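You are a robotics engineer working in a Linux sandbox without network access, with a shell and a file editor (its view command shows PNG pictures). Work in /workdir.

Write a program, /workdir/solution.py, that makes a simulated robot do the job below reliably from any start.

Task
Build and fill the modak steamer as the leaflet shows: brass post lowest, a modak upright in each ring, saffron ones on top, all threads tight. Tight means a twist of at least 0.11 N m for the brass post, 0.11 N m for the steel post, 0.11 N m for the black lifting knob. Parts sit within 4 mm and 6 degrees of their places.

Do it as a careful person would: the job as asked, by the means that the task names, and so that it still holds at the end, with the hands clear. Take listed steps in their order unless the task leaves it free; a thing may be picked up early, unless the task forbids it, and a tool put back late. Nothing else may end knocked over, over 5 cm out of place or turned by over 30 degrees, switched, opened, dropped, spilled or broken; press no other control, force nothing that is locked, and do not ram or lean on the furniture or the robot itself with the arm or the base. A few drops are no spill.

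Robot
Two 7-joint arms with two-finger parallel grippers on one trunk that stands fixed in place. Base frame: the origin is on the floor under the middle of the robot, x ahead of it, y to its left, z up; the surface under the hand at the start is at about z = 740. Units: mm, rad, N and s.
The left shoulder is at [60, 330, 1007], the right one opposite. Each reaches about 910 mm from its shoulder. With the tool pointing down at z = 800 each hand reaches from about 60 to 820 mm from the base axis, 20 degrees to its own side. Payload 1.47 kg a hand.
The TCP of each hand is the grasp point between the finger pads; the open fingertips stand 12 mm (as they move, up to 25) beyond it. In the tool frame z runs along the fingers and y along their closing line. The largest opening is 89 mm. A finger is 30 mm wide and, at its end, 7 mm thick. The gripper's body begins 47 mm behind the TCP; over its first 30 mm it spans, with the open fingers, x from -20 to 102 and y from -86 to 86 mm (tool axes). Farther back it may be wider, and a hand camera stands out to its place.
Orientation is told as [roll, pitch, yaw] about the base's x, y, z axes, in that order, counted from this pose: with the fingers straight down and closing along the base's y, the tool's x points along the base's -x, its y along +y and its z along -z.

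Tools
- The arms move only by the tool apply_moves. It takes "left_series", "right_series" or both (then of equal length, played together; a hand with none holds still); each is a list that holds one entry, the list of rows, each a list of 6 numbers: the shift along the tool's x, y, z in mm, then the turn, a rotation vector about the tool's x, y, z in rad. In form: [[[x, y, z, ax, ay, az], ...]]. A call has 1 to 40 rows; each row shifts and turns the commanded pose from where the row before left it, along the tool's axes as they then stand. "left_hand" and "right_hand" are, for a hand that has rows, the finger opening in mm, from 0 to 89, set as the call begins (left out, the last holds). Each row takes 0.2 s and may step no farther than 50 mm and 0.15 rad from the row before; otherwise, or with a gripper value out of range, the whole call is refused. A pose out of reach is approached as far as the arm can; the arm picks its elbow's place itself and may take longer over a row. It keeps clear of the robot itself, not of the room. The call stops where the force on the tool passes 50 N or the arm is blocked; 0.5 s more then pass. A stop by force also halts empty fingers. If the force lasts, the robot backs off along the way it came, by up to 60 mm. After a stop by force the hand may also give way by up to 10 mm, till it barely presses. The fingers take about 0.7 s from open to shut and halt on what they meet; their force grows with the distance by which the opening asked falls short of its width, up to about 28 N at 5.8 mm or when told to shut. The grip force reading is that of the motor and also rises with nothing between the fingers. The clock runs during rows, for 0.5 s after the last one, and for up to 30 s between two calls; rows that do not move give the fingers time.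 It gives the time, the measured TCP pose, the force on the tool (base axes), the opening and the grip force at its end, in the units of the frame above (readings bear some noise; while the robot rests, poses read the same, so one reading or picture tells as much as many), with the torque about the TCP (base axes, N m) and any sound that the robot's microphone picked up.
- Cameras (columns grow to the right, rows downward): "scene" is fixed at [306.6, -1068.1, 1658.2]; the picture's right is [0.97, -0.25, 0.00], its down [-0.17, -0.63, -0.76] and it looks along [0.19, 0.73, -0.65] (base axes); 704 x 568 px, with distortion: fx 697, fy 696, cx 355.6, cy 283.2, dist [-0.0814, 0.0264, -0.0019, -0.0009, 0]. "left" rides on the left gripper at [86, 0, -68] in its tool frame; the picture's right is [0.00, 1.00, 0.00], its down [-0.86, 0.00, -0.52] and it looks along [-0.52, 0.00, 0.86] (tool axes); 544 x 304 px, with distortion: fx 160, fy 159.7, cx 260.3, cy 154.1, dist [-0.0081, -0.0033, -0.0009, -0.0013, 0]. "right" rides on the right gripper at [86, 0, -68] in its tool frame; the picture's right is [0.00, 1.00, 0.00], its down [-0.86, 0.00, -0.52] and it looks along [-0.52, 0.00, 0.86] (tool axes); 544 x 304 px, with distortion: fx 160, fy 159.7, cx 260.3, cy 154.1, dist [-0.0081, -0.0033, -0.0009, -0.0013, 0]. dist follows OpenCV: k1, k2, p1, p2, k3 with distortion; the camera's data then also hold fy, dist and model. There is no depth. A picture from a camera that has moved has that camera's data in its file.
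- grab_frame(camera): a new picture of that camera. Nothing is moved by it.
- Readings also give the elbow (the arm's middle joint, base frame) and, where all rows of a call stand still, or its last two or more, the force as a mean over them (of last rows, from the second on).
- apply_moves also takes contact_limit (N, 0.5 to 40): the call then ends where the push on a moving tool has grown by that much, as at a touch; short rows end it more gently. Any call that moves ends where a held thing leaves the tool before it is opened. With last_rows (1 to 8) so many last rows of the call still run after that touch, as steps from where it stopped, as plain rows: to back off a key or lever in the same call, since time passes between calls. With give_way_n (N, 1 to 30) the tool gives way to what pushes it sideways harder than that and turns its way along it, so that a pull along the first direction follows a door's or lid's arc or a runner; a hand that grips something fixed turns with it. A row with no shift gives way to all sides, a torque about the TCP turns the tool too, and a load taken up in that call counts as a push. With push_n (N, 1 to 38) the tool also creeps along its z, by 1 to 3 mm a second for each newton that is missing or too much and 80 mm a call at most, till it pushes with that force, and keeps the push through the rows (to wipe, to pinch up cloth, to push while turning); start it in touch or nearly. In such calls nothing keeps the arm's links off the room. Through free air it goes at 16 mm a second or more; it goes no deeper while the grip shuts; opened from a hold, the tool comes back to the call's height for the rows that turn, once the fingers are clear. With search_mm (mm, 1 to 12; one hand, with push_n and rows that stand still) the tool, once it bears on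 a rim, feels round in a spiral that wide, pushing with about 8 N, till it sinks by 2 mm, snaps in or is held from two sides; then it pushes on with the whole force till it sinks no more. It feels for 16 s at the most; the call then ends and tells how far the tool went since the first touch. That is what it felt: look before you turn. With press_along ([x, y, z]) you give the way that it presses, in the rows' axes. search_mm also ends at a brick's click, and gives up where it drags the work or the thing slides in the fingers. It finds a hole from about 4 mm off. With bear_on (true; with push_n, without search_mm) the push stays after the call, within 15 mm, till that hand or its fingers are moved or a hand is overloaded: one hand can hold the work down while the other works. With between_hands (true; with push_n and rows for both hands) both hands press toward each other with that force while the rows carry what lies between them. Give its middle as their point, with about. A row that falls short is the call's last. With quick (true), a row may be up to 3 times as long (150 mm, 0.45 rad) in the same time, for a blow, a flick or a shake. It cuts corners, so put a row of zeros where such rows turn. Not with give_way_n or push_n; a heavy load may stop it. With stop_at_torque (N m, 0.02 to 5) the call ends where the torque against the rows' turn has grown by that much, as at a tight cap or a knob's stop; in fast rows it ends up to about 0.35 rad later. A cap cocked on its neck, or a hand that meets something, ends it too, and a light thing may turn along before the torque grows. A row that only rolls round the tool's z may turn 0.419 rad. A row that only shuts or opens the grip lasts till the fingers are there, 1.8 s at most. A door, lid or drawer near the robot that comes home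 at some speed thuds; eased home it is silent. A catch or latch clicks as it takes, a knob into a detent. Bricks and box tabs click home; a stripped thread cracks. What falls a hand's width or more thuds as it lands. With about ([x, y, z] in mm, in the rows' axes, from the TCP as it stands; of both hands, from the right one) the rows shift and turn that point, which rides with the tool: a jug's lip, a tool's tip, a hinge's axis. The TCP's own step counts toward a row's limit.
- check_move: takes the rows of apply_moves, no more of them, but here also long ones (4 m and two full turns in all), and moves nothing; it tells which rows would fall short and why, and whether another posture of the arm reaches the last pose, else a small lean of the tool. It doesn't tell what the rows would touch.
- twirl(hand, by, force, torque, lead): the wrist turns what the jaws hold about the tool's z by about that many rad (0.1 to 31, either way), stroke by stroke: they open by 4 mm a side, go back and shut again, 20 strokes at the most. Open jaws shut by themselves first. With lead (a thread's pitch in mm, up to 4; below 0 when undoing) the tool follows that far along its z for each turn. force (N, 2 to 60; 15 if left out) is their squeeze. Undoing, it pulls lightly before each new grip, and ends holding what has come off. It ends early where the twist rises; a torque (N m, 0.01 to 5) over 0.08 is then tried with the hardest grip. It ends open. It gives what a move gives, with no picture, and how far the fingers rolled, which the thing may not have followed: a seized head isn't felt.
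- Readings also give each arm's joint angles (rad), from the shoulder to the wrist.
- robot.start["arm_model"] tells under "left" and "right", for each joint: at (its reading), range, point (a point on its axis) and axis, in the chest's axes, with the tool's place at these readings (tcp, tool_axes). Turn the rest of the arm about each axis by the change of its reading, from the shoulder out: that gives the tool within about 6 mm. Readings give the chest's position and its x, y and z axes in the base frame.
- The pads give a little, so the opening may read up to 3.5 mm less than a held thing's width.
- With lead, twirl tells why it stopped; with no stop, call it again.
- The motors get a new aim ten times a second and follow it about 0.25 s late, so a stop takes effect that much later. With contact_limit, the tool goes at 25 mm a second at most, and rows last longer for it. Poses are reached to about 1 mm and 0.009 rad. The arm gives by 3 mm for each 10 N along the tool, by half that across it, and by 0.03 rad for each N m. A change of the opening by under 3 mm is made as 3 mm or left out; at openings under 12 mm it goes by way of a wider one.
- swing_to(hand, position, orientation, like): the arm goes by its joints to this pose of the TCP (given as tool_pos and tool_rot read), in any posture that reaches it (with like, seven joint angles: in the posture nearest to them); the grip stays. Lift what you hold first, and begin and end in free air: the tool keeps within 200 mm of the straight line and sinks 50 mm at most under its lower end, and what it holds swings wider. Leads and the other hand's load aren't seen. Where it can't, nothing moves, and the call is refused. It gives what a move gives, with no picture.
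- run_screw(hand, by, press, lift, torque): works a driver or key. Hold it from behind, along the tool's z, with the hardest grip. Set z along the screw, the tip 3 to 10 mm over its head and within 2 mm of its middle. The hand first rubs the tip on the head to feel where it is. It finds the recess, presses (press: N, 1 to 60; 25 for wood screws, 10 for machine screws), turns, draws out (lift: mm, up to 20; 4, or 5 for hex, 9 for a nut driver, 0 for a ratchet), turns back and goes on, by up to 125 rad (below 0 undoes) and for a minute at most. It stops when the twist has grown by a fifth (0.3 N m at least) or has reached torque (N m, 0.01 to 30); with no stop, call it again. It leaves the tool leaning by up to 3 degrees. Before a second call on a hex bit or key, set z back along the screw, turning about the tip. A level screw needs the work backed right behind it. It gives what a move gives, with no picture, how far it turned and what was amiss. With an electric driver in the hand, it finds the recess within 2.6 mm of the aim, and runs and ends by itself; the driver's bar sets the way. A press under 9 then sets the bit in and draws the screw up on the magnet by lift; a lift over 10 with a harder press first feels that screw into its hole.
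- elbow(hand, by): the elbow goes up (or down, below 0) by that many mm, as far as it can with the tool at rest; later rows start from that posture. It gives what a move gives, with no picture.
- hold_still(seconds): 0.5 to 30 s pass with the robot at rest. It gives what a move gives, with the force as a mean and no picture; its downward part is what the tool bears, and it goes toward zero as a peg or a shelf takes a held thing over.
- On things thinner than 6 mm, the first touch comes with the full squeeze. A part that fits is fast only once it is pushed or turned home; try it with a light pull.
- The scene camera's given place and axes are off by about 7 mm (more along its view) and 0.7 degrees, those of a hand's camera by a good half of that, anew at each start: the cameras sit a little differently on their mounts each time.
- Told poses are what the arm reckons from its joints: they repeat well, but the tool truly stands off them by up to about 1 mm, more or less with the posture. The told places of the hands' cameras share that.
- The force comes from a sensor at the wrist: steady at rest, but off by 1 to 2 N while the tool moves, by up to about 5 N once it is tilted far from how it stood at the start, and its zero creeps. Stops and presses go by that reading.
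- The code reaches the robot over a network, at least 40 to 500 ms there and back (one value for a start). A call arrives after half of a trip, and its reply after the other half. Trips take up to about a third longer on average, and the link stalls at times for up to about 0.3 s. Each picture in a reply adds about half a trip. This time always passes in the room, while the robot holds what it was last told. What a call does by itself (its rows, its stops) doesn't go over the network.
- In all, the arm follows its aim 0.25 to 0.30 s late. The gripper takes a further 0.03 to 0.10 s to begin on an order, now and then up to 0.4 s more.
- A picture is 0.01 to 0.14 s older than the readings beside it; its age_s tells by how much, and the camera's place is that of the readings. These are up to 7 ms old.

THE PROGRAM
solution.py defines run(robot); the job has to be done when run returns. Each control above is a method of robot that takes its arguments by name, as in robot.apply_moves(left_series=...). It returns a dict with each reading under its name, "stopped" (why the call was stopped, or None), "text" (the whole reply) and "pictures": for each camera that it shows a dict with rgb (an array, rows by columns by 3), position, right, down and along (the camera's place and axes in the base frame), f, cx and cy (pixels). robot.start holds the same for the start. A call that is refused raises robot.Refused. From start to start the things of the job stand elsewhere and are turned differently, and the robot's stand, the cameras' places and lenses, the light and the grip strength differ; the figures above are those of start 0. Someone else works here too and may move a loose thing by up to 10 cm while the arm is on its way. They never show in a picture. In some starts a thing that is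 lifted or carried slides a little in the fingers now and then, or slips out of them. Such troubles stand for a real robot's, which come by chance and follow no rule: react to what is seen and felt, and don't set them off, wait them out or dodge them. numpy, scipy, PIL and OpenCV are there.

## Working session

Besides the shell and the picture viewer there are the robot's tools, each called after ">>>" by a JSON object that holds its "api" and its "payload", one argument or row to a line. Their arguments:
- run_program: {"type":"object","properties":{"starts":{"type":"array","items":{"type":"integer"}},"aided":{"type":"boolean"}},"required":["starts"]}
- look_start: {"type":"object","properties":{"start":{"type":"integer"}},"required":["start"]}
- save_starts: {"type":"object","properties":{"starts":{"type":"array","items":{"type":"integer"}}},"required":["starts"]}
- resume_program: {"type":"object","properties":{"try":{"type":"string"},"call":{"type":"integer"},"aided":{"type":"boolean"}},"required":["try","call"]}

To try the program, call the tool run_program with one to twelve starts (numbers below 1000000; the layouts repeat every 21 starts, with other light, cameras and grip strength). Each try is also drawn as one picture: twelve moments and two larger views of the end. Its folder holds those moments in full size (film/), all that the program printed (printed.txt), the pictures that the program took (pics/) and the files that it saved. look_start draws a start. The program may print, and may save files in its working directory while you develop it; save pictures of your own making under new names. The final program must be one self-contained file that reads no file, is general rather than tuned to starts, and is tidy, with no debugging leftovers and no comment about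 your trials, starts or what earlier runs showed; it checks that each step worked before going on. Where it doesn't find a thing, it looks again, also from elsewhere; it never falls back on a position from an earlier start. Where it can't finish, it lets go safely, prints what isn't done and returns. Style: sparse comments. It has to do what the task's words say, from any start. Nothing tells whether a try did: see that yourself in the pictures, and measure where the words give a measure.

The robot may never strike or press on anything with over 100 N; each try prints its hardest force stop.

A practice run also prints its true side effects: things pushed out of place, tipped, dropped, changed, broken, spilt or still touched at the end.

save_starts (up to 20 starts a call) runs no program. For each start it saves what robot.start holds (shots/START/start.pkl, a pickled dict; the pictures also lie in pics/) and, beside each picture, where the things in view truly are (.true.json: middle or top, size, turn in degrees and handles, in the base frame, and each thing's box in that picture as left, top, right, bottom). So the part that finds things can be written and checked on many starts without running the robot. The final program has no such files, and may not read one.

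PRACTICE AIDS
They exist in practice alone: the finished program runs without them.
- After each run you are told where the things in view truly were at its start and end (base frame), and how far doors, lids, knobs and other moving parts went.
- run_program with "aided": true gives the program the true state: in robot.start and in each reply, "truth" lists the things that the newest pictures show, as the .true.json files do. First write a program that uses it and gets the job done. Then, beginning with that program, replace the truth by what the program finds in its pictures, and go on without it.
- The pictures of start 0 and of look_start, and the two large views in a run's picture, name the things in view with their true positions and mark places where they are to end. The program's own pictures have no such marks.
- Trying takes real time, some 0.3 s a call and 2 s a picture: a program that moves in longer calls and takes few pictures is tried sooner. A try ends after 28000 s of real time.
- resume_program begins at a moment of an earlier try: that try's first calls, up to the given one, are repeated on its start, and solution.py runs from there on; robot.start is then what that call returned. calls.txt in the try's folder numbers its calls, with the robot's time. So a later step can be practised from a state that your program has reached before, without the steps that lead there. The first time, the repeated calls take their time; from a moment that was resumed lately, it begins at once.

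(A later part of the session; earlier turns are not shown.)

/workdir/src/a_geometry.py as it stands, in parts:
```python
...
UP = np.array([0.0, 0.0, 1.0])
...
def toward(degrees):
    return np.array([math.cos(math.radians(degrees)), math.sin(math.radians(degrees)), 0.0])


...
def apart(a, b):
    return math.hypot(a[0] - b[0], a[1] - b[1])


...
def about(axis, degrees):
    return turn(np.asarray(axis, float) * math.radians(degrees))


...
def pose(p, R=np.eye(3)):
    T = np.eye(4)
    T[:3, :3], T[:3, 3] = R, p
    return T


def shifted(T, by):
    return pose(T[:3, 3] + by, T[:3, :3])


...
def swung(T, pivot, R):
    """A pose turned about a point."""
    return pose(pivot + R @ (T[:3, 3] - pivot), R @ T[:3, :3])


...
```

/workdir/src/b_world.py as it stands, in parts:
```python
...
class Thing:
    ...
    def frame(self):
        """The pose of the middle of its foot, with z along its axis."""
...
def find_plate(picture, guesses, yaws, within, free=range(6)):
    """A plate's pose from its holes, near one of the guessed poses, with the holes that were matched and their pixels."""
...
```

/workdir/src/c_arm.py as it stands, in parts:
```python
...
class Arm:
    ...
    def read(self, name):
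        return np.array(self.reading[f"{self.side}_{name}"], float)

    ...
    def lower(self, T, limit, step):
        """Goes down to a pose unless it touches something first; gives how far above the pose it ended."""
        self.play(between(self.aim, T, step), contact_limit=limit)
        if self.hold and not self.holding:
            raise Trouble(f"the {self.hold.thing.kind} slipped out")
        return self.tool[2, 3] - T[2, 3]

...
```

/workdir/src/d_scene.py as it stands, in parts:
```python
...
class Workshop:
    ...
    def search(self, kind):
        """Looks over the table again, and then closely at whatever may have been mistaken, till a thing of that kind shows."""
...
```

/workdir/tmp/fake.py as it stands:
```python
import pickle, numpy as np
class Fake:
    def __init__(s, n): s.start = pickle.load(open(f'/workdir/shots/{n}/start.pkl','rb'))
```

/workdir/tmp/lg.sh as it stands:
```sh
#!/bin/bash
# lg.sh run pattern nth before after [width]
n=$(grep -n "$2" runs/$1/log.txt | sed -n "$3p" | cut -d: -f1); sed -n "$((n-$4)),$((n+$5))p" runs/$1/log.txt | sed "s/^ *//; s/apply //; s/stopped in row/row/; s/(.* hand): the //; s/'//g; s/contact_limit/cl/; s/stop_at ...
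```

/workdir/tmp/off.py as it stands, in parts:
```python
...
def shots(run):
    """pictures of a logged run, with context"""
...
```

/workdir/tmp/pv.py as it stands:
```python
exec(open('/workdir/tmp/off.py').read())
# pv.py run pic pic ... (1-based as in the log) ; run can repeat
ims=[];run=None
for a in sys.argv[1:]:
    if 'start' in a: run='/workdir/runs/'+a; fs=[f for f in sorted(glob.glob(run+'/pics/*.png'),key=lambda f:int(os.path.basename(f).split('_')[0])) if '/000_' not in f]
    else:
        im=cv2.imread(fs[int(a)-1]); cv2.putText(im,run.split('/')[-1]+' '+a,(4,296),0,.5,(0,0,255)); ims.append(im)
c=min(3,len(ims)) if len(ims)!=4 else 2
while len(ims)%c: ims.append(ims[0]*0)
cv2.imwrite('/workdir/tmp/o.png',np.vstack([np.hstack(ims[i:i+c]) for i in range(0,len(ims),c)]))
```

View /workdir/runs/031_start12/film.png

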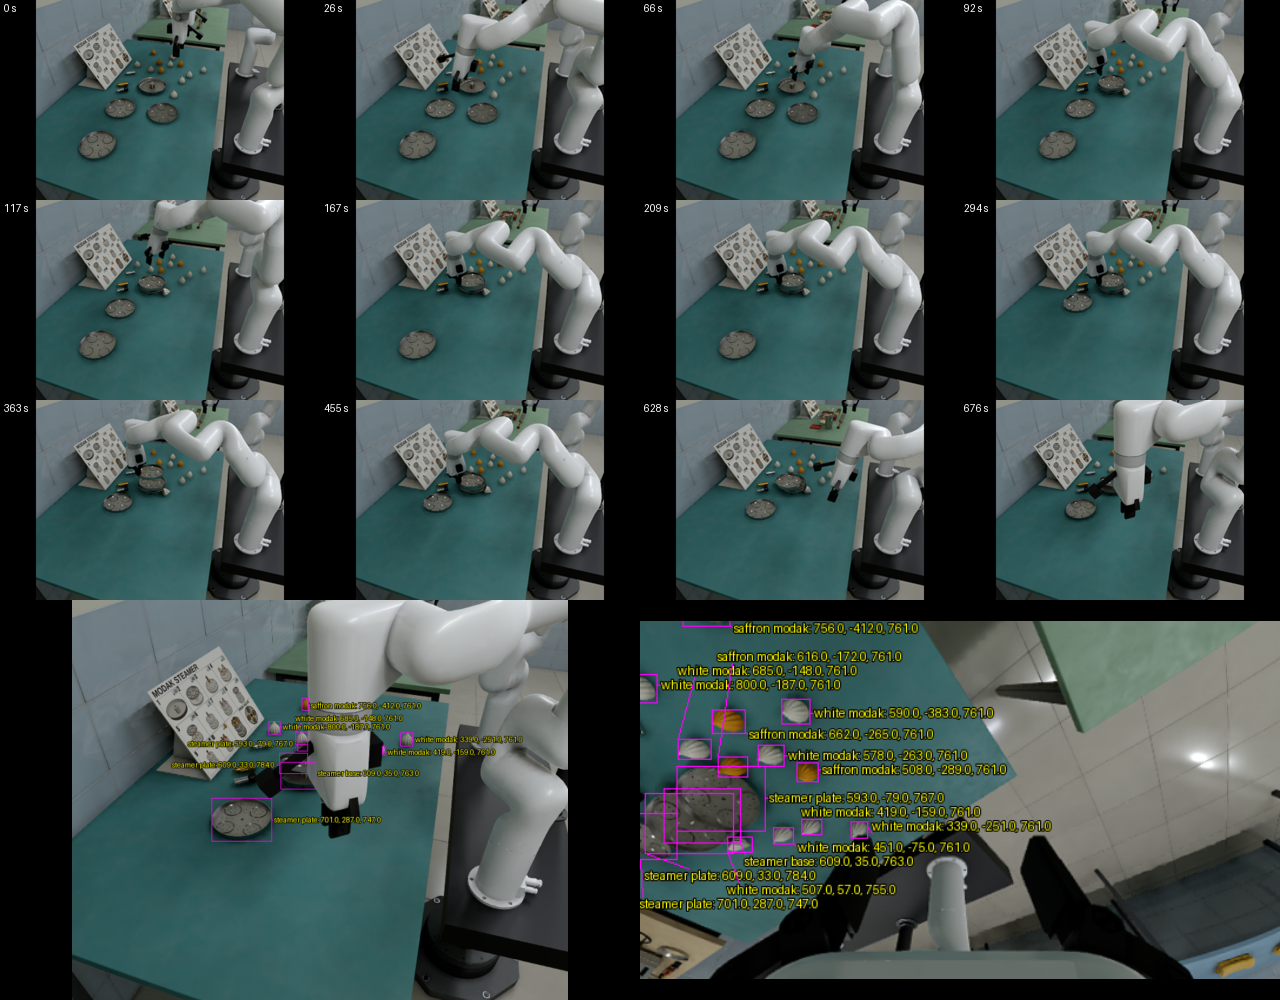

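```bash
cd /workdir && grep -n "pic \|holes\|fit base" runs/031_start12/log.txt | sed -n '38,75p' | cut -c1-110; cat > tmp/v20.py <<'E'
exec(open('/workdir/tmp/off.py').read())
ps=shots('/workdir/runs/031_start12')
for k,p in enumerate(ps,1):
    c=np.array([611,36,780.])
    e=p.frame[:3,3]
    if k>=22 and apart(e,c)<200 and p.load is None:
        gs=[shifted(swung(pose(c-[0,0,8]),c,about(toward(a),t)),dz*UP) for dz in (0,5,10) for t,a in [(0,0)]+[(t,a) for t in (8,16) for a in range(0,360,45)]]
        t0=time.time(); f=find_plate(p,gs,range(0,180,2),14)
        print(k,p.info['ctx'][-1:],e.round(), f and (len(f[1]),f[0][:3,3].round(1),f[0][:3,2].round(3)),round(time.time()-t0,1))
E
python3 tmp/v20.py
```

```text
112:    #67 pic 25
114:    #69 pic 26
116:    #71 pic 27
118:    #73 pic 28
120:    #75 pic 29
122:    #77 pic 30
128:   #79 pic 31
129:   holes None
130:   fit base@617.9,37.5 h0 0.074
135:    #81 pic 32
136:    holes (40, 'T[707.3  280.51 740.  ][  0.   0. 117.]')
143:    #84 pic 33
149:   #88 pic 34
150:   holes (39, 'T[709.54 282.35 761.14][ -3.3  -2.3 117.6]')
154:   #90 pic 35
155:   holes None
156:   fit base@618.4,38.9 h0 0.034
160:   #92 pic 36
161:   holes (39, 'T[619.82  39.08 797.94][-0.5 -0.4 90.5]')
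229:    #153 pic 37
242:   #161 pic 38
243:   holes None
244:   fit base@616.9,36.2 h0 0.074
249:    #163 pic 39
250:    holes (40, 'T[707.38 279.32 740.  ][  0.    0.  146.5]')
257:    #166 pic 40
271:   #173 pic 41
272:   holes None
273:   fit base@617.2,36.6 h0 0.075
278:    #175 pic 42
279:    holes (40, 'T[694.74 535.81 740.  ][ 0.   0.  59.3]')
286:    #178 pic 43
292:   #182 pic 44
293:   holes (39, 'T[693.59 535.83 762.14][  -2.1   -2.6 -121. ]')
297:   #184 pic 45
298:   holes None
299:   fit base@616.8,41.7 h0 0.040
303:   #186 pic 46
29 ['survey'] [ 634.   77. 1061.] (40, array([612.3,  38.6, 771. ]), array([0.  , 0.02, 1.  ])) 1.0
31 ['inspect'] [613.  31. 943.] (40, array([613. ,  38.5, 771.7]), array([0.01, 0.  , 1.  ])) 1.7
38 ['inspect'] [620.  36. 943.] (40, array([612.6,  38. , 772. ]), array([ 0.01, -0.  ,  1.  ])) 1.7
41 ['inspect'] [619.  34. 944.] (40, array([612.7,  38.3, 772. ]), array([ 0.01, -0.  ,  1.  ])) 1.7
48 ['inspect'] [622.  39. 944.] (40, array([612.5,  38.3, 772.1]), array([0.01, 0.  , 1.  ])) 1.8
61 ['survey'] [ 634.   77. 1061.] (39, array([618.6,  43.5, 786.3]), array([ 0.01, -0.  ,  1.  ])) 0.8
63 ['inspect'] [617.  33. 944.] (39, array([618.9,  43.3, 787. ]), array([0.01, 0.  , 1.  ])) 1.3
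70 ['inspect'] [635.  42. 944.] (39, array([624.7,  50.4, 787.2]), array([ 0.01, -0.  ,  1.  ])) 1.5
78 ['inspect'] [642.  48. 941.] (10, array([614.1,  31. , 780.8]), array([ 0.03, -0.14,  0.99])) 1.7
86 ['survey'] [ 633.   78. 1061.] (9, array([612.5,  30.6, 782.9]), array([-0.16,  0.15,  0.98])) 1.0
88 ['fetch'] [769. 128. 944.] (9, array([600.5,  37.2, 771.6]), array([0.14, 0.03, 0.99])) 1.2
89 ['fetch'] [796.  70. 943.] None 1.2
90 ['fetch'] [782. -63. 942.] None 0.6
```

```bash
cd /workdir && cat > tmp/slips.py <<'E'
import re,glob,sys
for f in sorted(glob.glob('/workdir/runs/*/log.txt')):
    if len(sys.argv)>1 and f.split('/')[-2][:3]<sys.argv[1]: continue
    kind=None;t0=0;t=0;out=[];n=0;ctx='';inpick=False
    for l in open(f):
        m=re.search(r'> pick \w+ hold\((.*?)@',l)
        if m: kind=m.group(1);n+=1;inpick=True;t0=None
        m=re.search(r'> (\w+)',l)
        if m: ctx=m.group(1)
        m=re.search(r'\[([-0-9.]+), ([-0-9.]+), ([-0-9.]+)\] F.* w (\S+) (\S+) t(\d+)',l)
        if m:
            t=int(m.group(6)); z=float(m.group(3))
            if t0 is None and kind and float(m.group(5))>2.2 : t0=t
        if 'STOP' in l and 'left the tool' in l or ('!!' in l and 'slipped' in l and (not out or out[-1][3]!=t)):
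            out.append((kind,ctx,t-(t0 or t),t,z))
    print(f.split('/')[-2],'picks',n,'|',' ; '.join('%s %s +%ds z%.0f'%(k.replace(' modak','M'),c,d,z) for k,c,d,t,z in out))
E
python3 tmp/slips.py
```

```text
021_start0 picks 1 | 
023_start0 picks 3 | 
023_start3 picks 2 | 
024_start0 picks 15 | whiteM pick +0s z770 ; whiteM pick +0s z769
024_start3 picks 10 | whiteM pick +10s z772 ; whiteM pick +10s z769 ; whiteM pick +0s z768
024_start6 picks 9 | whiteM pick +5s z768 ; whiteM pick +0s z769 ; whiteM pick +0s z769 ; whiteM pick +0s z769 ; whiteM pick +3s z770
025_start0 picks 24 | whiteM pick +0s z771 ; whiteM pick +11s z769 ; whiteM pick +13s z769 ; whiteM pick +9s z770 ; whiteM pick +0s z770 ; whiteM pick +0s z771 ; saffronM pick +8s z769 ; saffronM pick +9s z769
025_start1 picks 22 | brass post find_stack +11s z850 ; brass post pick +1s z798 ; whiteM pick +0s z769 ; whiteM pick +0s z771 ; whiteM pick +0s z771 ; whiteM pick +0s z769 ; whiteM pick +0s z769 ; whiteM pick +7s z820 ; whiteM pick +0s z768 ; whiteM pick +0s z768 ; whiteM pick +1s z769
025_start2 picks 17 | whiteM pick +6s z768 ; whiteM pick +7s z768 ; whiteM pick +31s z768 ; whiteM pick +36s z768 ; whiteM pick +37s z768 ; whiteM pick +11s z770 ; whiteM pick +0s z769 ; whiteM pick +0s z770
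025_start3 picks 8 | 
025_start4 picks 8 | 
025_start6 picks 2 | plate inspect +3s z832
026_start0 picks 0 | 
027_start2 picks 0 | 
027_start4 picks 0 | 
028_start1 picks 33 | knob pick +1s z809 ; knob set_down +8s z813 ; whiteM pick +0s z771 ; steel post set_down +9s z853 ; whiteM pick +0s z773 ; whiteM pick +0s z772 ; whiteM pick +0s z773 ; knob centre +9s z843 ; saffronM find_stack +5s z970 ; saffronM pick +0s z771 ; saffronM pick +0s z772 ; saffronM pick +0s z771
028_start2 picks 24 | whiteM pick +0s z768 ; saffronM pick +0s z771
028_start3 picks 71 | whiteM pick +0s z771 ; whiteM pick +0s z769 ; whiteM pick +0s z769 ; whiteM pick +0s z769 ; whiteM pick +0s z769 ; whiteM pick +0s z769 ; whiteM pick +0s z769 ; whiteM pick +0s z768 ; whiteM pick +0s z768 ; whiteM pick +0s z769 ; whiteM pick +0s z768 ; whiteM put_on_table +4s z865 ; whiteM pick +7s z815 ; whiteM pick +21s z793 ; whiteM pick +20s z800 ; whiteM pick +20s z800 ; whiteM put_on_table +14s z867
028_start4 picks 10 | whiteM set_down +10s z822
028_start6 picks 27 | brass post set_down +9s z934 ; whiteM pick +0s z772 ; saffronM pick +0s z771
028_start7 picks 17 | whiteM pick +0s z768 ; whiteM find_stack +5s z948
029_start3 picks 0 | 
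029_start5 picks 0 | 
029_start8 picks 0 | 
029_start9 picks 0 | 
030_start3 picks 23 | whiteM pick +1s z771
030_start5 picks 10 | 
030_start8 picks 9 | 
030_start9 picks 10 | 
031_start10 picks 28 | plate inspect +4s z839 ; brass post set_down +9s z797 ; brass post set_down +5s z797 ; whiteM pick +2s z817 ; whiteM pick +0s z813 ; whiteM find_stack +4s z833 ; whiteM pick +0s z771
031_start11 picks 15 | brass post find_stack +11s z848 ; whiteM pick +0s z814
031_start12 picks 8 | plate seat +14s z829 ; plate recover +94s z872
031_start14 picks 20 | whiteM pick +0s z769 ; whiteM pick +4s z769
```

```bash
cd /workdir && cat runs/031_start11/printed.txt | uniq -c; grep -n "stray\|!!\|> pick\|< plan_aside\|ring_offset \[" runs/031_start11/log.txt | sed 's/  */ /g' | cut -c1-130 | tail -60
```

```text
      1 brass post: DROP rod
      1 brass post: SLIP
      1 wmodak 1/1: DROP plate
      1 wmodak 2/1: DROP table
      1 wmodak 3/1: DROP plate
      7 wmodak 3/1: cannot get the wmodak off the top plate
      1 not done: wmodak 3/1; wmodak 4/1
      1 calls 585 pics 163 t 1177.9
65: > pick left hold(plate@464.1,382.4 h129 w3)
158: < plan_aside plan(left tilt 0 w22 -> brass post@460.0,-76.0 h90 lying)
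160: > pick left hold(brass post@701.7,7.7 h354 lying w22)
189: > pick left hold(brass post@463.7,-76.0 h89 lying w22)
218: > pick left hold(brass post@459.8,-76.9 h0 w22)
241: !! DROP rod
310: > pick left hold(brass post@718.6,4.1 h101 lying w22)
343: > pick left hold(brass post@451.4,-82.7 h0 w22)
359: !! stopped in row 1 (left hand): the held thing left the tool; the commanded pose is now the measured one
360: !! stopped in row 1 (left hand): the held thing left the tool; the commanded pose is now the measured one
429: > pick left hold(brass post@393.0,-75.0 h172 lying w22)
460: > pick left hold(brass post@450.1,-81.0 h0 w22)
549: > pick left hold(white modak@424.3,-196.5 h0 w38)
566: !! DROP plate
627: stray white modak@636.3,146.7 h174 lying 0.56
631: < plan_aside plan(left tilt 0 w40 -> white modak@534.0,294.0 h131 lying)
636: < plan_aside plan(left tilt 0 w40 -> white modak@534.0,294.0 h131 lying)
637: > pick left hold(white modak@636.3,146.7 h174 lying w40)
669: > pick left hold(white modak@402.9,118.0 h0 w38)
700: < ring_offset [-0.5 -1. ]
722: > pick left hold(white modak@534.7,293.2 h121 lying w38)
750: > pick left hold(white modak@535.4,297.9 h0 w38)
767: !! DROP table
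822: < ring_offset [-1.25 -1.5 ]
836: > pick left hold(white modak@340.9,-26.8 h0 w38)
867: < ring_offset [-0.75 -1.25]
869: < ring_offset [1.75 0.5 ]
883: > pick left hold(white modak@493.3,66.4 h0 w38)
900: !! DROP plate
954: < ring_offset [-0.75 -2.5 ]
956: < ring_offset [-1.5 2. ]
964: stray white modak@654.1,166.6 h120 lying 0.58
973: !! cannot get the white modak off the top plate
974: !! cannot get the white modak off the top plate
982: !! cannot get the white modak off the top plate
983: !! cannot get the white modak off the top plate
991: !! cannot get the white modak off the top plate
992: !! cannot get the white modak off the top plate
1000: !! cannot get the white modak off the top plate
1001: !! cannot get the white modak off the top plate
1009: !! cannot get the white modak off the top plate
1010: !! cannot get the white modak off the top plate
1018: !! cannot get the white modak off the top plate
1019: !! cannot get the white modak off the top plate
1027: !! cannot get the white modak off the top plate
1028: !! cannot get the white modak off the top plate
```

```bash
cd /workdir && cat runs/031_start14/printed.txt | uniq -c; grep -n "stray\|!!\|> pick\|< plan_aside\|ring_offset \[" runs/031_start14/log.txt | sed 's/  */ /g' | cut -c1-130 | tail -48 | head -34
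```

```text
      1 wmodak 1/1: DROP plate
      1 wmodak 2/1: DROP plate
      1 wmodak 3/1: DROP plate
      1 wmodak 3/1: a modak does not stand in the middle of its ring
      6 wmodak 3/1: the fingers met something
      1 not done: wmodak 3/1; wmodak 4/1
      1 calls 552 pics 139 t 1089.5
530: < ring_offset [-5.25 0. ]
538: stray white modak@670.0,137.1 h75 lying 0.79
542: < plan_aside plan(left tilt 0 w38 -> white modak@592.0,326.0 h-0)
547: < plan_aside plan(left tilt 0 w38 -> white modak@592.0,326.0 h-0)
548: > pick left hold(white modak@615.4,197.1 h0 w38)
567: < plan_aside plan(left tilt 8 w40 -> white modak@448.0,80.0 h237 lying)
572: < plan_aside plan(left tilt 8 w40 -> white modak@448.0,80.0 h237 lying)
573: > pick left hold(white modak@670.0,137.1 h75 lying w40)
616: > pick left hold(white modak@446.2,77.2 h235 lying w38)
652: > pick left hold(white modak@445.6,77.3 h0 w38)
689: < ring_offset [-0.5 0. ]
706: > pick left hold(white modak@591.0,326.2 h0 w38)
737: < ring_offset [0.25 0. ]
739: < ring_offset [-1. -2.25]
753: > pick left hold(white modak@537.4,-5.0 h0 w38)
770: !! DROP plate
825: < ring_offset [-0.75 0. ]
827: < ring_offset [-1.5 -2.5]
835: stray white modak@593.1,114.2 h-6 0.31
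846: > pick left hold(white modak@589.8,115.5 h0 w38)
877: < ring_offset [0.25 0. ]
879: < ring_offset [-1.25 -2.5 ]
883: < ring_offset [-1.5 -4.25]
885: !! a modak does not stand in the middle of its ring
898: > pick left hold(white modak@613.6,93.0 h0 w38)
903: !! the fingers met something
904: !! the fingers met something
905: !! the fingers met something
918: > pick left hold(white modak@613.6,93.0 h0 w38)
923: !! the fingers met something
924: !! the fingers met something
925: !! the fingers met something
938: > pick left hold(white modak@613.6,93.0 h0 w38)
943: !! the fingers met something
```

```bash
cd /workdir && sed -n '828,905p' runs/031_start14/log.txt | sed "s/^ *//; s/apply //; s/stopped in row/row/; s/(.* hand): the //; s/'//g; s/contact_limit/cl/; s/  */ /g; s/ Tz [-0-9.]*//; s/left_hand\|right_hand/h/" | cut -c1-110; sed -n '955,966p' runs/031_start11/log.txt | grep pic
```

```text
< check_rings True
#496 l 14 [627.2, 216.0, 857.7] F [0.9, -0.3, 0.0] w 88.7 0.0 t984 
#497 pic 127
#498 l 10 [571.5, 198.6, 857.7] F [0.6, -0.2, 0.0] w 88.7 0.0 t986 
#499 pic 128
#500 l 18 [585.0, 85.6, 857.1] F [-0.3, 0.1, 0.0] w 88.7 0.2 t991 
#501 pic 129
stray white modak@593.1,114.2 h-6 0.31
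> add_modak white modak
> plan white modak@589.8,115.5 h0 .
< plan plan(left tilt 0 w38 -> None)
> fetch white modak .
> plan white modak@589.8,115.5 h0 .
< plan plan(left tilt 0 w38 -> None)
> inspect left white modak@589.8,115.5 h0
< inspect white modak@589.8,115.5 h0
> plan white modak@589.8,115.5 h0 .
< plan plan(left tilt 0 w38 -> None)
> pick left hold(white modak@589.8,115.5 h0 w38)
#502 l 4 {h: 53.0} [585.1, 85.6, 857.2] F [-0.3, 0.0, -0.2] w 52.7 0.0 t999 
#503 l 6 [589.5, 115.3, 850.7] F [0.2, -0.3, 0.5] w 52.7 0.0 t1001 
#504 pic 130
#505 l 10 {cl: 3} [589.4, 115.0, 802.8] F [0.4, -0.5, 0.5] w 52.7 0.1 t1004 
#506 l 4 {h: 37.1} [589.2, 115.0, 802.6] F [0.2, -0.6, 0.3] w 38.0 2.3 t1006 
#507 l 2 [589.2, 115.0, 802.6] F [0.4, -0.6, 0.4] w 38.0 3.2 t1007 
#508 l 4 [588.6, 115.5, 850.3] F [0.6, -0.3, 0.0] w 38.0 2.8 t1008 
< fetch left
> find_stack left
#509 l 7 [556.4, 116.0, 846.9] F [-0.4, 0.1, -0.2] w 38.0 2.6 t1011 
#510 pic 131
holes (28, T[617.78 146.92 772. ][ 0. 0. -3.1])
< find_stack .
top T[617.78 146.92 772. ][ 0. 0. -3.1]
> set_down left .
#511 l 24 [615.1, 97.1, 851.2] F [0.0, -0.8, 0.0] w 38.0 2.2 t1017 
#512 l 8 {cl: 3} [615.1, 96.2, 814.1] F [0.2, -0.1, -0.1] w 38.0 2.7 t1019 
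#513 l 16 {cl: 1.5} [615.3, 97.4, 802.2] F [0.3, -0.7, 0.3] w 38.0 2.6 t1022 STOP row 14 force on the tool cha
> let_go left T[615.1 96.99 851.08][ 0. 0. 86.9]
#514 l 4 {h: 45.5} [615.3, 97.5, 802.2] F [0.3, -0.4, 0.2] w 45.5 0.1 t1024 
#515 l 4 [614.6, 96.6, 850.5] F [0.3, -0.2, 0.0] w 45.5 0.0 t1026 
> check_rings left 3.4
> find_stack left
#516 l 4 {h: 89.0} [614.8, 96.5, 850.4] F [0.2, -0.2, 0.2] w 88.7 0.1 t1028 
#517 l 8 [586.2, 208.5, 846.8] F [0.6, -0.2, -0.1] w 88.7 0.1 t1030 
#518 pic 132
holes (22, T[617.82 147.17 772. ][ 0. 0. -3.1])
< find_stack .
top T[617.82 147.17 772. ][ 0. 0. -3.1]
> ring_offset left 0 . 3.4
< ring_offset [0.25 0. ]
> ring_offset left 1 . 3.4
< ring_offset [-1.25 -2.5 ]
> ring_offset left 3 . 3.4
#519 l 4 [588.7, 160.8, 848.2] F [0.3, -0.5, 0.0] w 88.7 0.0 t1032 
#520 pic 133
< ring_offset [-1.5 -4.25]
< check_rings False
!! a modak does not stand in the middle of its ring
> recover
#521 l 5 [588.7, 161.3, 898.9] F [0.3, -0.6, -0.3] w 88.7 0.1 t1034 
> add_modak white modak
> plan white modak@613.6,93.0 h0 .
< plan plan(left tilt 0 w38 -> None)
> fetch white modak .
> plan white modak@613.6,93.0 h0 .
< plan plan(left tilt 0 w38 -> None)
> inspect left white modak@613.6,93.0 h0
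< inspect white modak@613.6,93.0 h0
> plan white modak@613.6,93.0 h0 .
< plan plan(left tilt 0 w38 -> None)
> pick left hold(white modak@613.6,93.0 h0 w38)
#522 l 4 {h: 53.0} [589.1, 161.1, 898.9] F [0.2, -0.5, -0.3] w 52.7 0.2 t1036 
#523 l 9 [612.6, 98.1, 850.5] F [0.1, -0.5, 0.3] w 52.7 0.1 t1039 
#524 pic 134
#525 l 10 {cl: 3} [612.8, 97.3, 809.8] F [-0.2, 0.1, 1.5] w 52.7 0.0 t1042 STOP row 10 force on the tool chang
!! the fingers met something
!! the fingers met something
!! the fingers met something
   #573 pic 161
   #575 pic 162
   #577 pic 163
```

```bash
cd /workdir && python3 tmp/pv.py 031_start14 132 133 134 031_start11 161 162 163 && python3 -c "
import cv2;im=cv2.imread('/workdir/tmp/o.png');H,W=304,544
t=[cv2.resize(im[r*H+30:r*H+270,c*W+130:c*W+410],None,fx=1.6,fy=1.6,interpolation=cv2.INTER_CUBIC) for r in(0,1) for c in range(3)]
import numpy as np;cv2.imwrite('/workdir/tmp/o.png',np.vstack([np.hstack(t[:3]),np.hstack(t[3:])]))"
```

```text
(no output)
```

View /workdir/tmp/o.png

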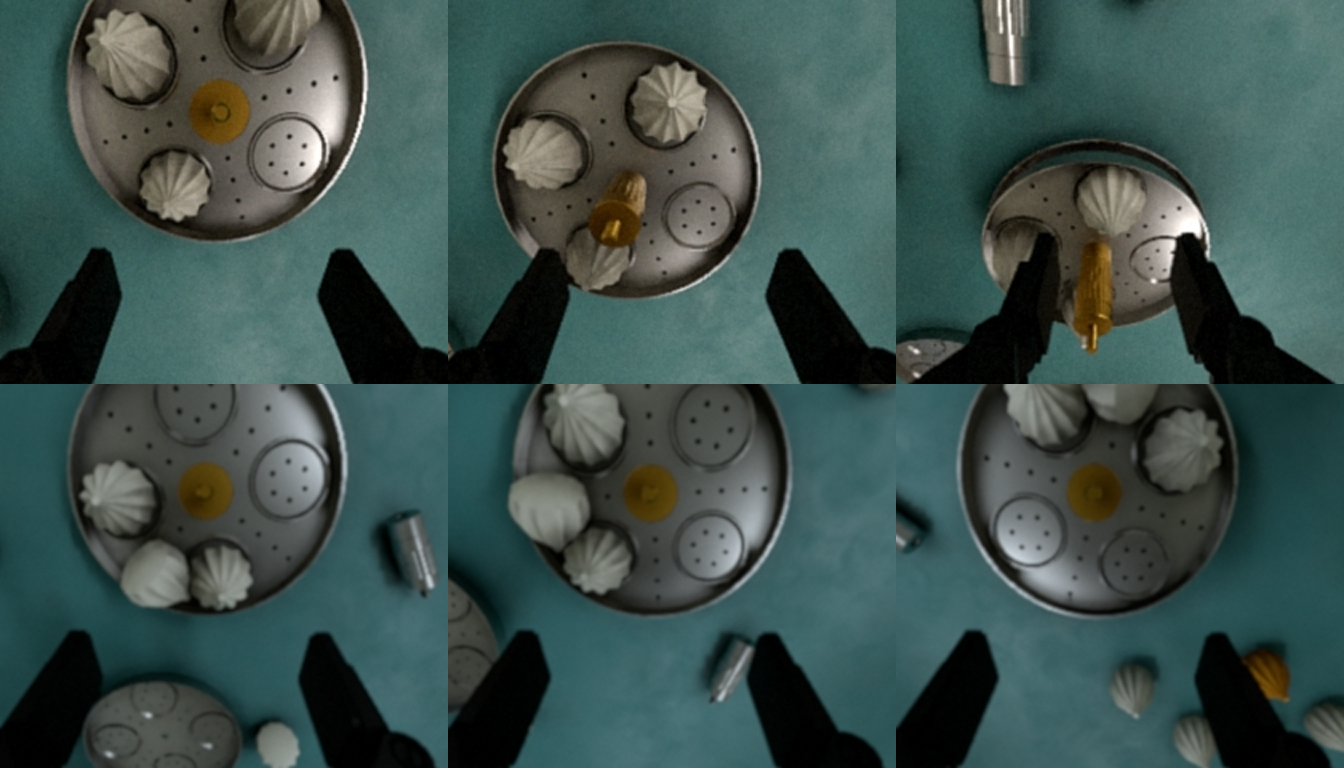

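```bash
cd /workdir && tmp/lg.sh 031_start12 'missed the plate' 1 36 2 135; echo; tmp/lg.sh 031_start12 'found no clear way' 1 12 30 135 | cut -c1-120 | head -60
```

```text
#151 l 5 [675.1, 92.7, 876.1] F [0.2, -0.4, -2.2] w 3.6 20.7 t224 
> put_back left
> put_on_table left plate@707.3,280.5 h117
#152 l 9 [638.2, 285.8, 866.9] F [-0.1, -0.6, -2.0] w 5.8 22.4 t226 
#153 pic 37
> set_down left .
#154 l 6 [691.2, 355.7, 796.0] F [-0.2, -0.4, -1.3] w 3.6 20.4 t228 
#155 l 3 {cl: 3} [691.1, 355.3, 782.1] F [-0.2, -0.5, -1.2] w 3.2 20.6 t230 
#156 l 16 {cl: 2.5} [691.9, 355.4, 776.5] F [0.0, -0.4, -0.5] w 3.2 19.9 t232 STOP row 9 force on the tool changed by as much as was as
> let_go left T[691.47 355.36 796.6 ][ 4.4 -0.8 -168.8]
#157 l 4 {h: 20.2} [690.8, 355.1, 776.2] F [-0.3, -0.5, -0.3] w 20.2 0.1 t234 
#158 l 2 [691.4, 355.2, 796.4] F [-0.3, -0.5, -0.7] w 20.2 0.1 t235 
> add_plate
> clear_plate
> inspect left base@618.4,38.9 h0
#159 l 4 {h: 89.0} [691.5, 355.2, 796.2] F [-0.3, -0.3, -0.7] w 88.9 0.0 t237 
#160 l 10 [555.7, 71.0, 856.5] F [-0.6, -0.8, -0.6] w 88.9 0.0 t239 
#161 pic 38
holes None
fit base@616.9,36.2 h0 0.074
< inspect base@616.9,36.2 h0
> fetch plate .
> inspect left plate@707.3,280.5 h117
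#162 l 8 [638.2, 286.2, 856.8] F [-0.2, -0.4, -0.4] w 88.9 0.0 t242 
#163 pic 39
holes (40, T[707.38 279.32 740. ][ 0. 0. 146.5])
< inspect plate@707.4,279.3 h147
> plan plate@707.4,279.3 h147 .
< plan plan(left tilt 0 w3 -> None)
> pick left hold(plate@707.4,279.3 h147 w3)
#164 l 4 {h: 20.2} [638.1, 285.9, 856.9] F [-0.2, -0.4, -0.4] w 20.5 0.0 t244 
#165 l 6 [691.7, 354.1, 797.5] F [-0.5, -0.6, -0.1] w 20.5 0.1 t246 
#166 pic 40
#167 l 6 {cl: 3} [691.4, 354.2, 771.1] F [-0.2, -0.1, -0.3] w 20.5 0.1 t248 
#168 l 4 {h: 0.0} [691.5, 354.2, 771.2] F [-0.3, -0.1, -0.2] w 0.0 19.1 t250 
#169 l 4 {h: 20.2} [691.5, 354.2, 771.2] F [-0.5, -0.3, -0.3] w 20.2 0.1 t251 
!! missed the plate
!! missed the plate
!! missed the plate

#445 l 2 [688.3, 363.4, 797.3] F [-0.3, -0.6, -2.1] w 3.6 20.7 t652 
< fetch left
> plate_in_hand left
#446 pic 93
holes (40, T[703.51 291.62 755.81][ -6.6 -4.6 145.8])
< plate_in_hand T[703.51 291.62 755.81][ -6.6 -4.6 145.8]
> inspect left base@638.9,49.6 h0
#447 l 16 [577.4, 79.4, 857.0] F [-0.4, -0.1, -2.7] w 4.0 21.0 t658 
#448 pic 94
holes None
fit base@614.4,35.3 h0 0.052
< inspect base@614.4,35.3 h0
!! found no clear way
> recover
#449 l 5 [577.5, 80.1, 907.8] F [-0.4, -0.8, -2.4] w 4.0 21.4 t660 
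> put_back left
> put_on_table left plate@702.2,287.3 h146
#450 l 10 [633.5, 292.7, 867.7] F [-0.2, -0.7, -2.4] w 4.7 21.9 t662 
#451 pic 95
> set_down left .
#452 l 6 [687.2, 364.2, 797.1] F [-0.3, -0.2, -1.9] w 4.0 21.3 t664 
#453 l 3 {cl: 3} [687.3, 364.3, 782.9] F [-0.2, -0.3, -1.4] w 3.6 21.0 t666 
#454 l 16 {cl: 2.5} [687.3, 363.8, 774.0] F [-0.7, -0.5, -0.1] w 3.2 20.9 t669 STOP row 13 force on the tool changed by 
> let_go left T[686.91 364.22 797.04][ 7.8 -1.4 -169.7]
#455 l 4 {h: 20.2} [686.2, 363.6, 773.8] F [-0.3, -0.4, -0.4] w 20.2 0.1 t670 
#456 l 2 [686.6, 363.7, 797.4] F [-0.6, -0.3, -0.6] w 20.2 0.1 t671 
> park .
#457 l 13 [375.2, 575.8, 1070.7] F [-0.5, 0.0, -0.5] w 20.2 0.1 t675 
#458 swing l 0 {hand: left} [375.1, 576.3, 1069.9] F [-0.3, -0.1, -0.3] w 20.2 0.1 t676 
```

```bash
cd /workdir && python3 tmp/pv.py 031_start12 33 40 && tmp/lg.sh 031_start12 'pic 33' 1 3 4 135; grep -n "plate@70[0-9]" runs/031_start12/log.txt | grep inspect | cut -c1-80
```

```text
> pick left hold(plate@707.3,280.5 h117 w3)
#82 l 4 {h: 20.2} [639.4, 285.4, 856.5] F [-0.1, -0.5, -0.5] w 20.5 0.2 t127 
#83 l 6 [731.6, 353.6, 797.2] F [-0.1, 0.1, -0.1] w 20.5 0.1 t128 
#84 pic 33
#85 l 6 {cl: 3} [731.2, 353.1, 771.1] F [-0.4, -0.5, -0.2] w 20.5 0.1 t130 
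#86 l 4 {h: 0.0} [731.3, 353.2, 771.1] F [0.1, -0.4, -0.3] w 3.2 20.5 t132 
#87 l 2 [731.4, 353.6, 797.2] F [-0.2, -0.2, -2.2] w 3.6 20.3 t133 
< fetch left
133:   > inspect left plate@708.0,280.3 h0
137:   < inspect plate@707.3,280.5 h117
247:   > inspect left plate@707.3,280.5 h117
251:   < inspect plate@707.4,279.3 h147
672:   > inspect left plate@703.1,286.8 h0
676:   < inspect plate@702.2,287.3 h146
```

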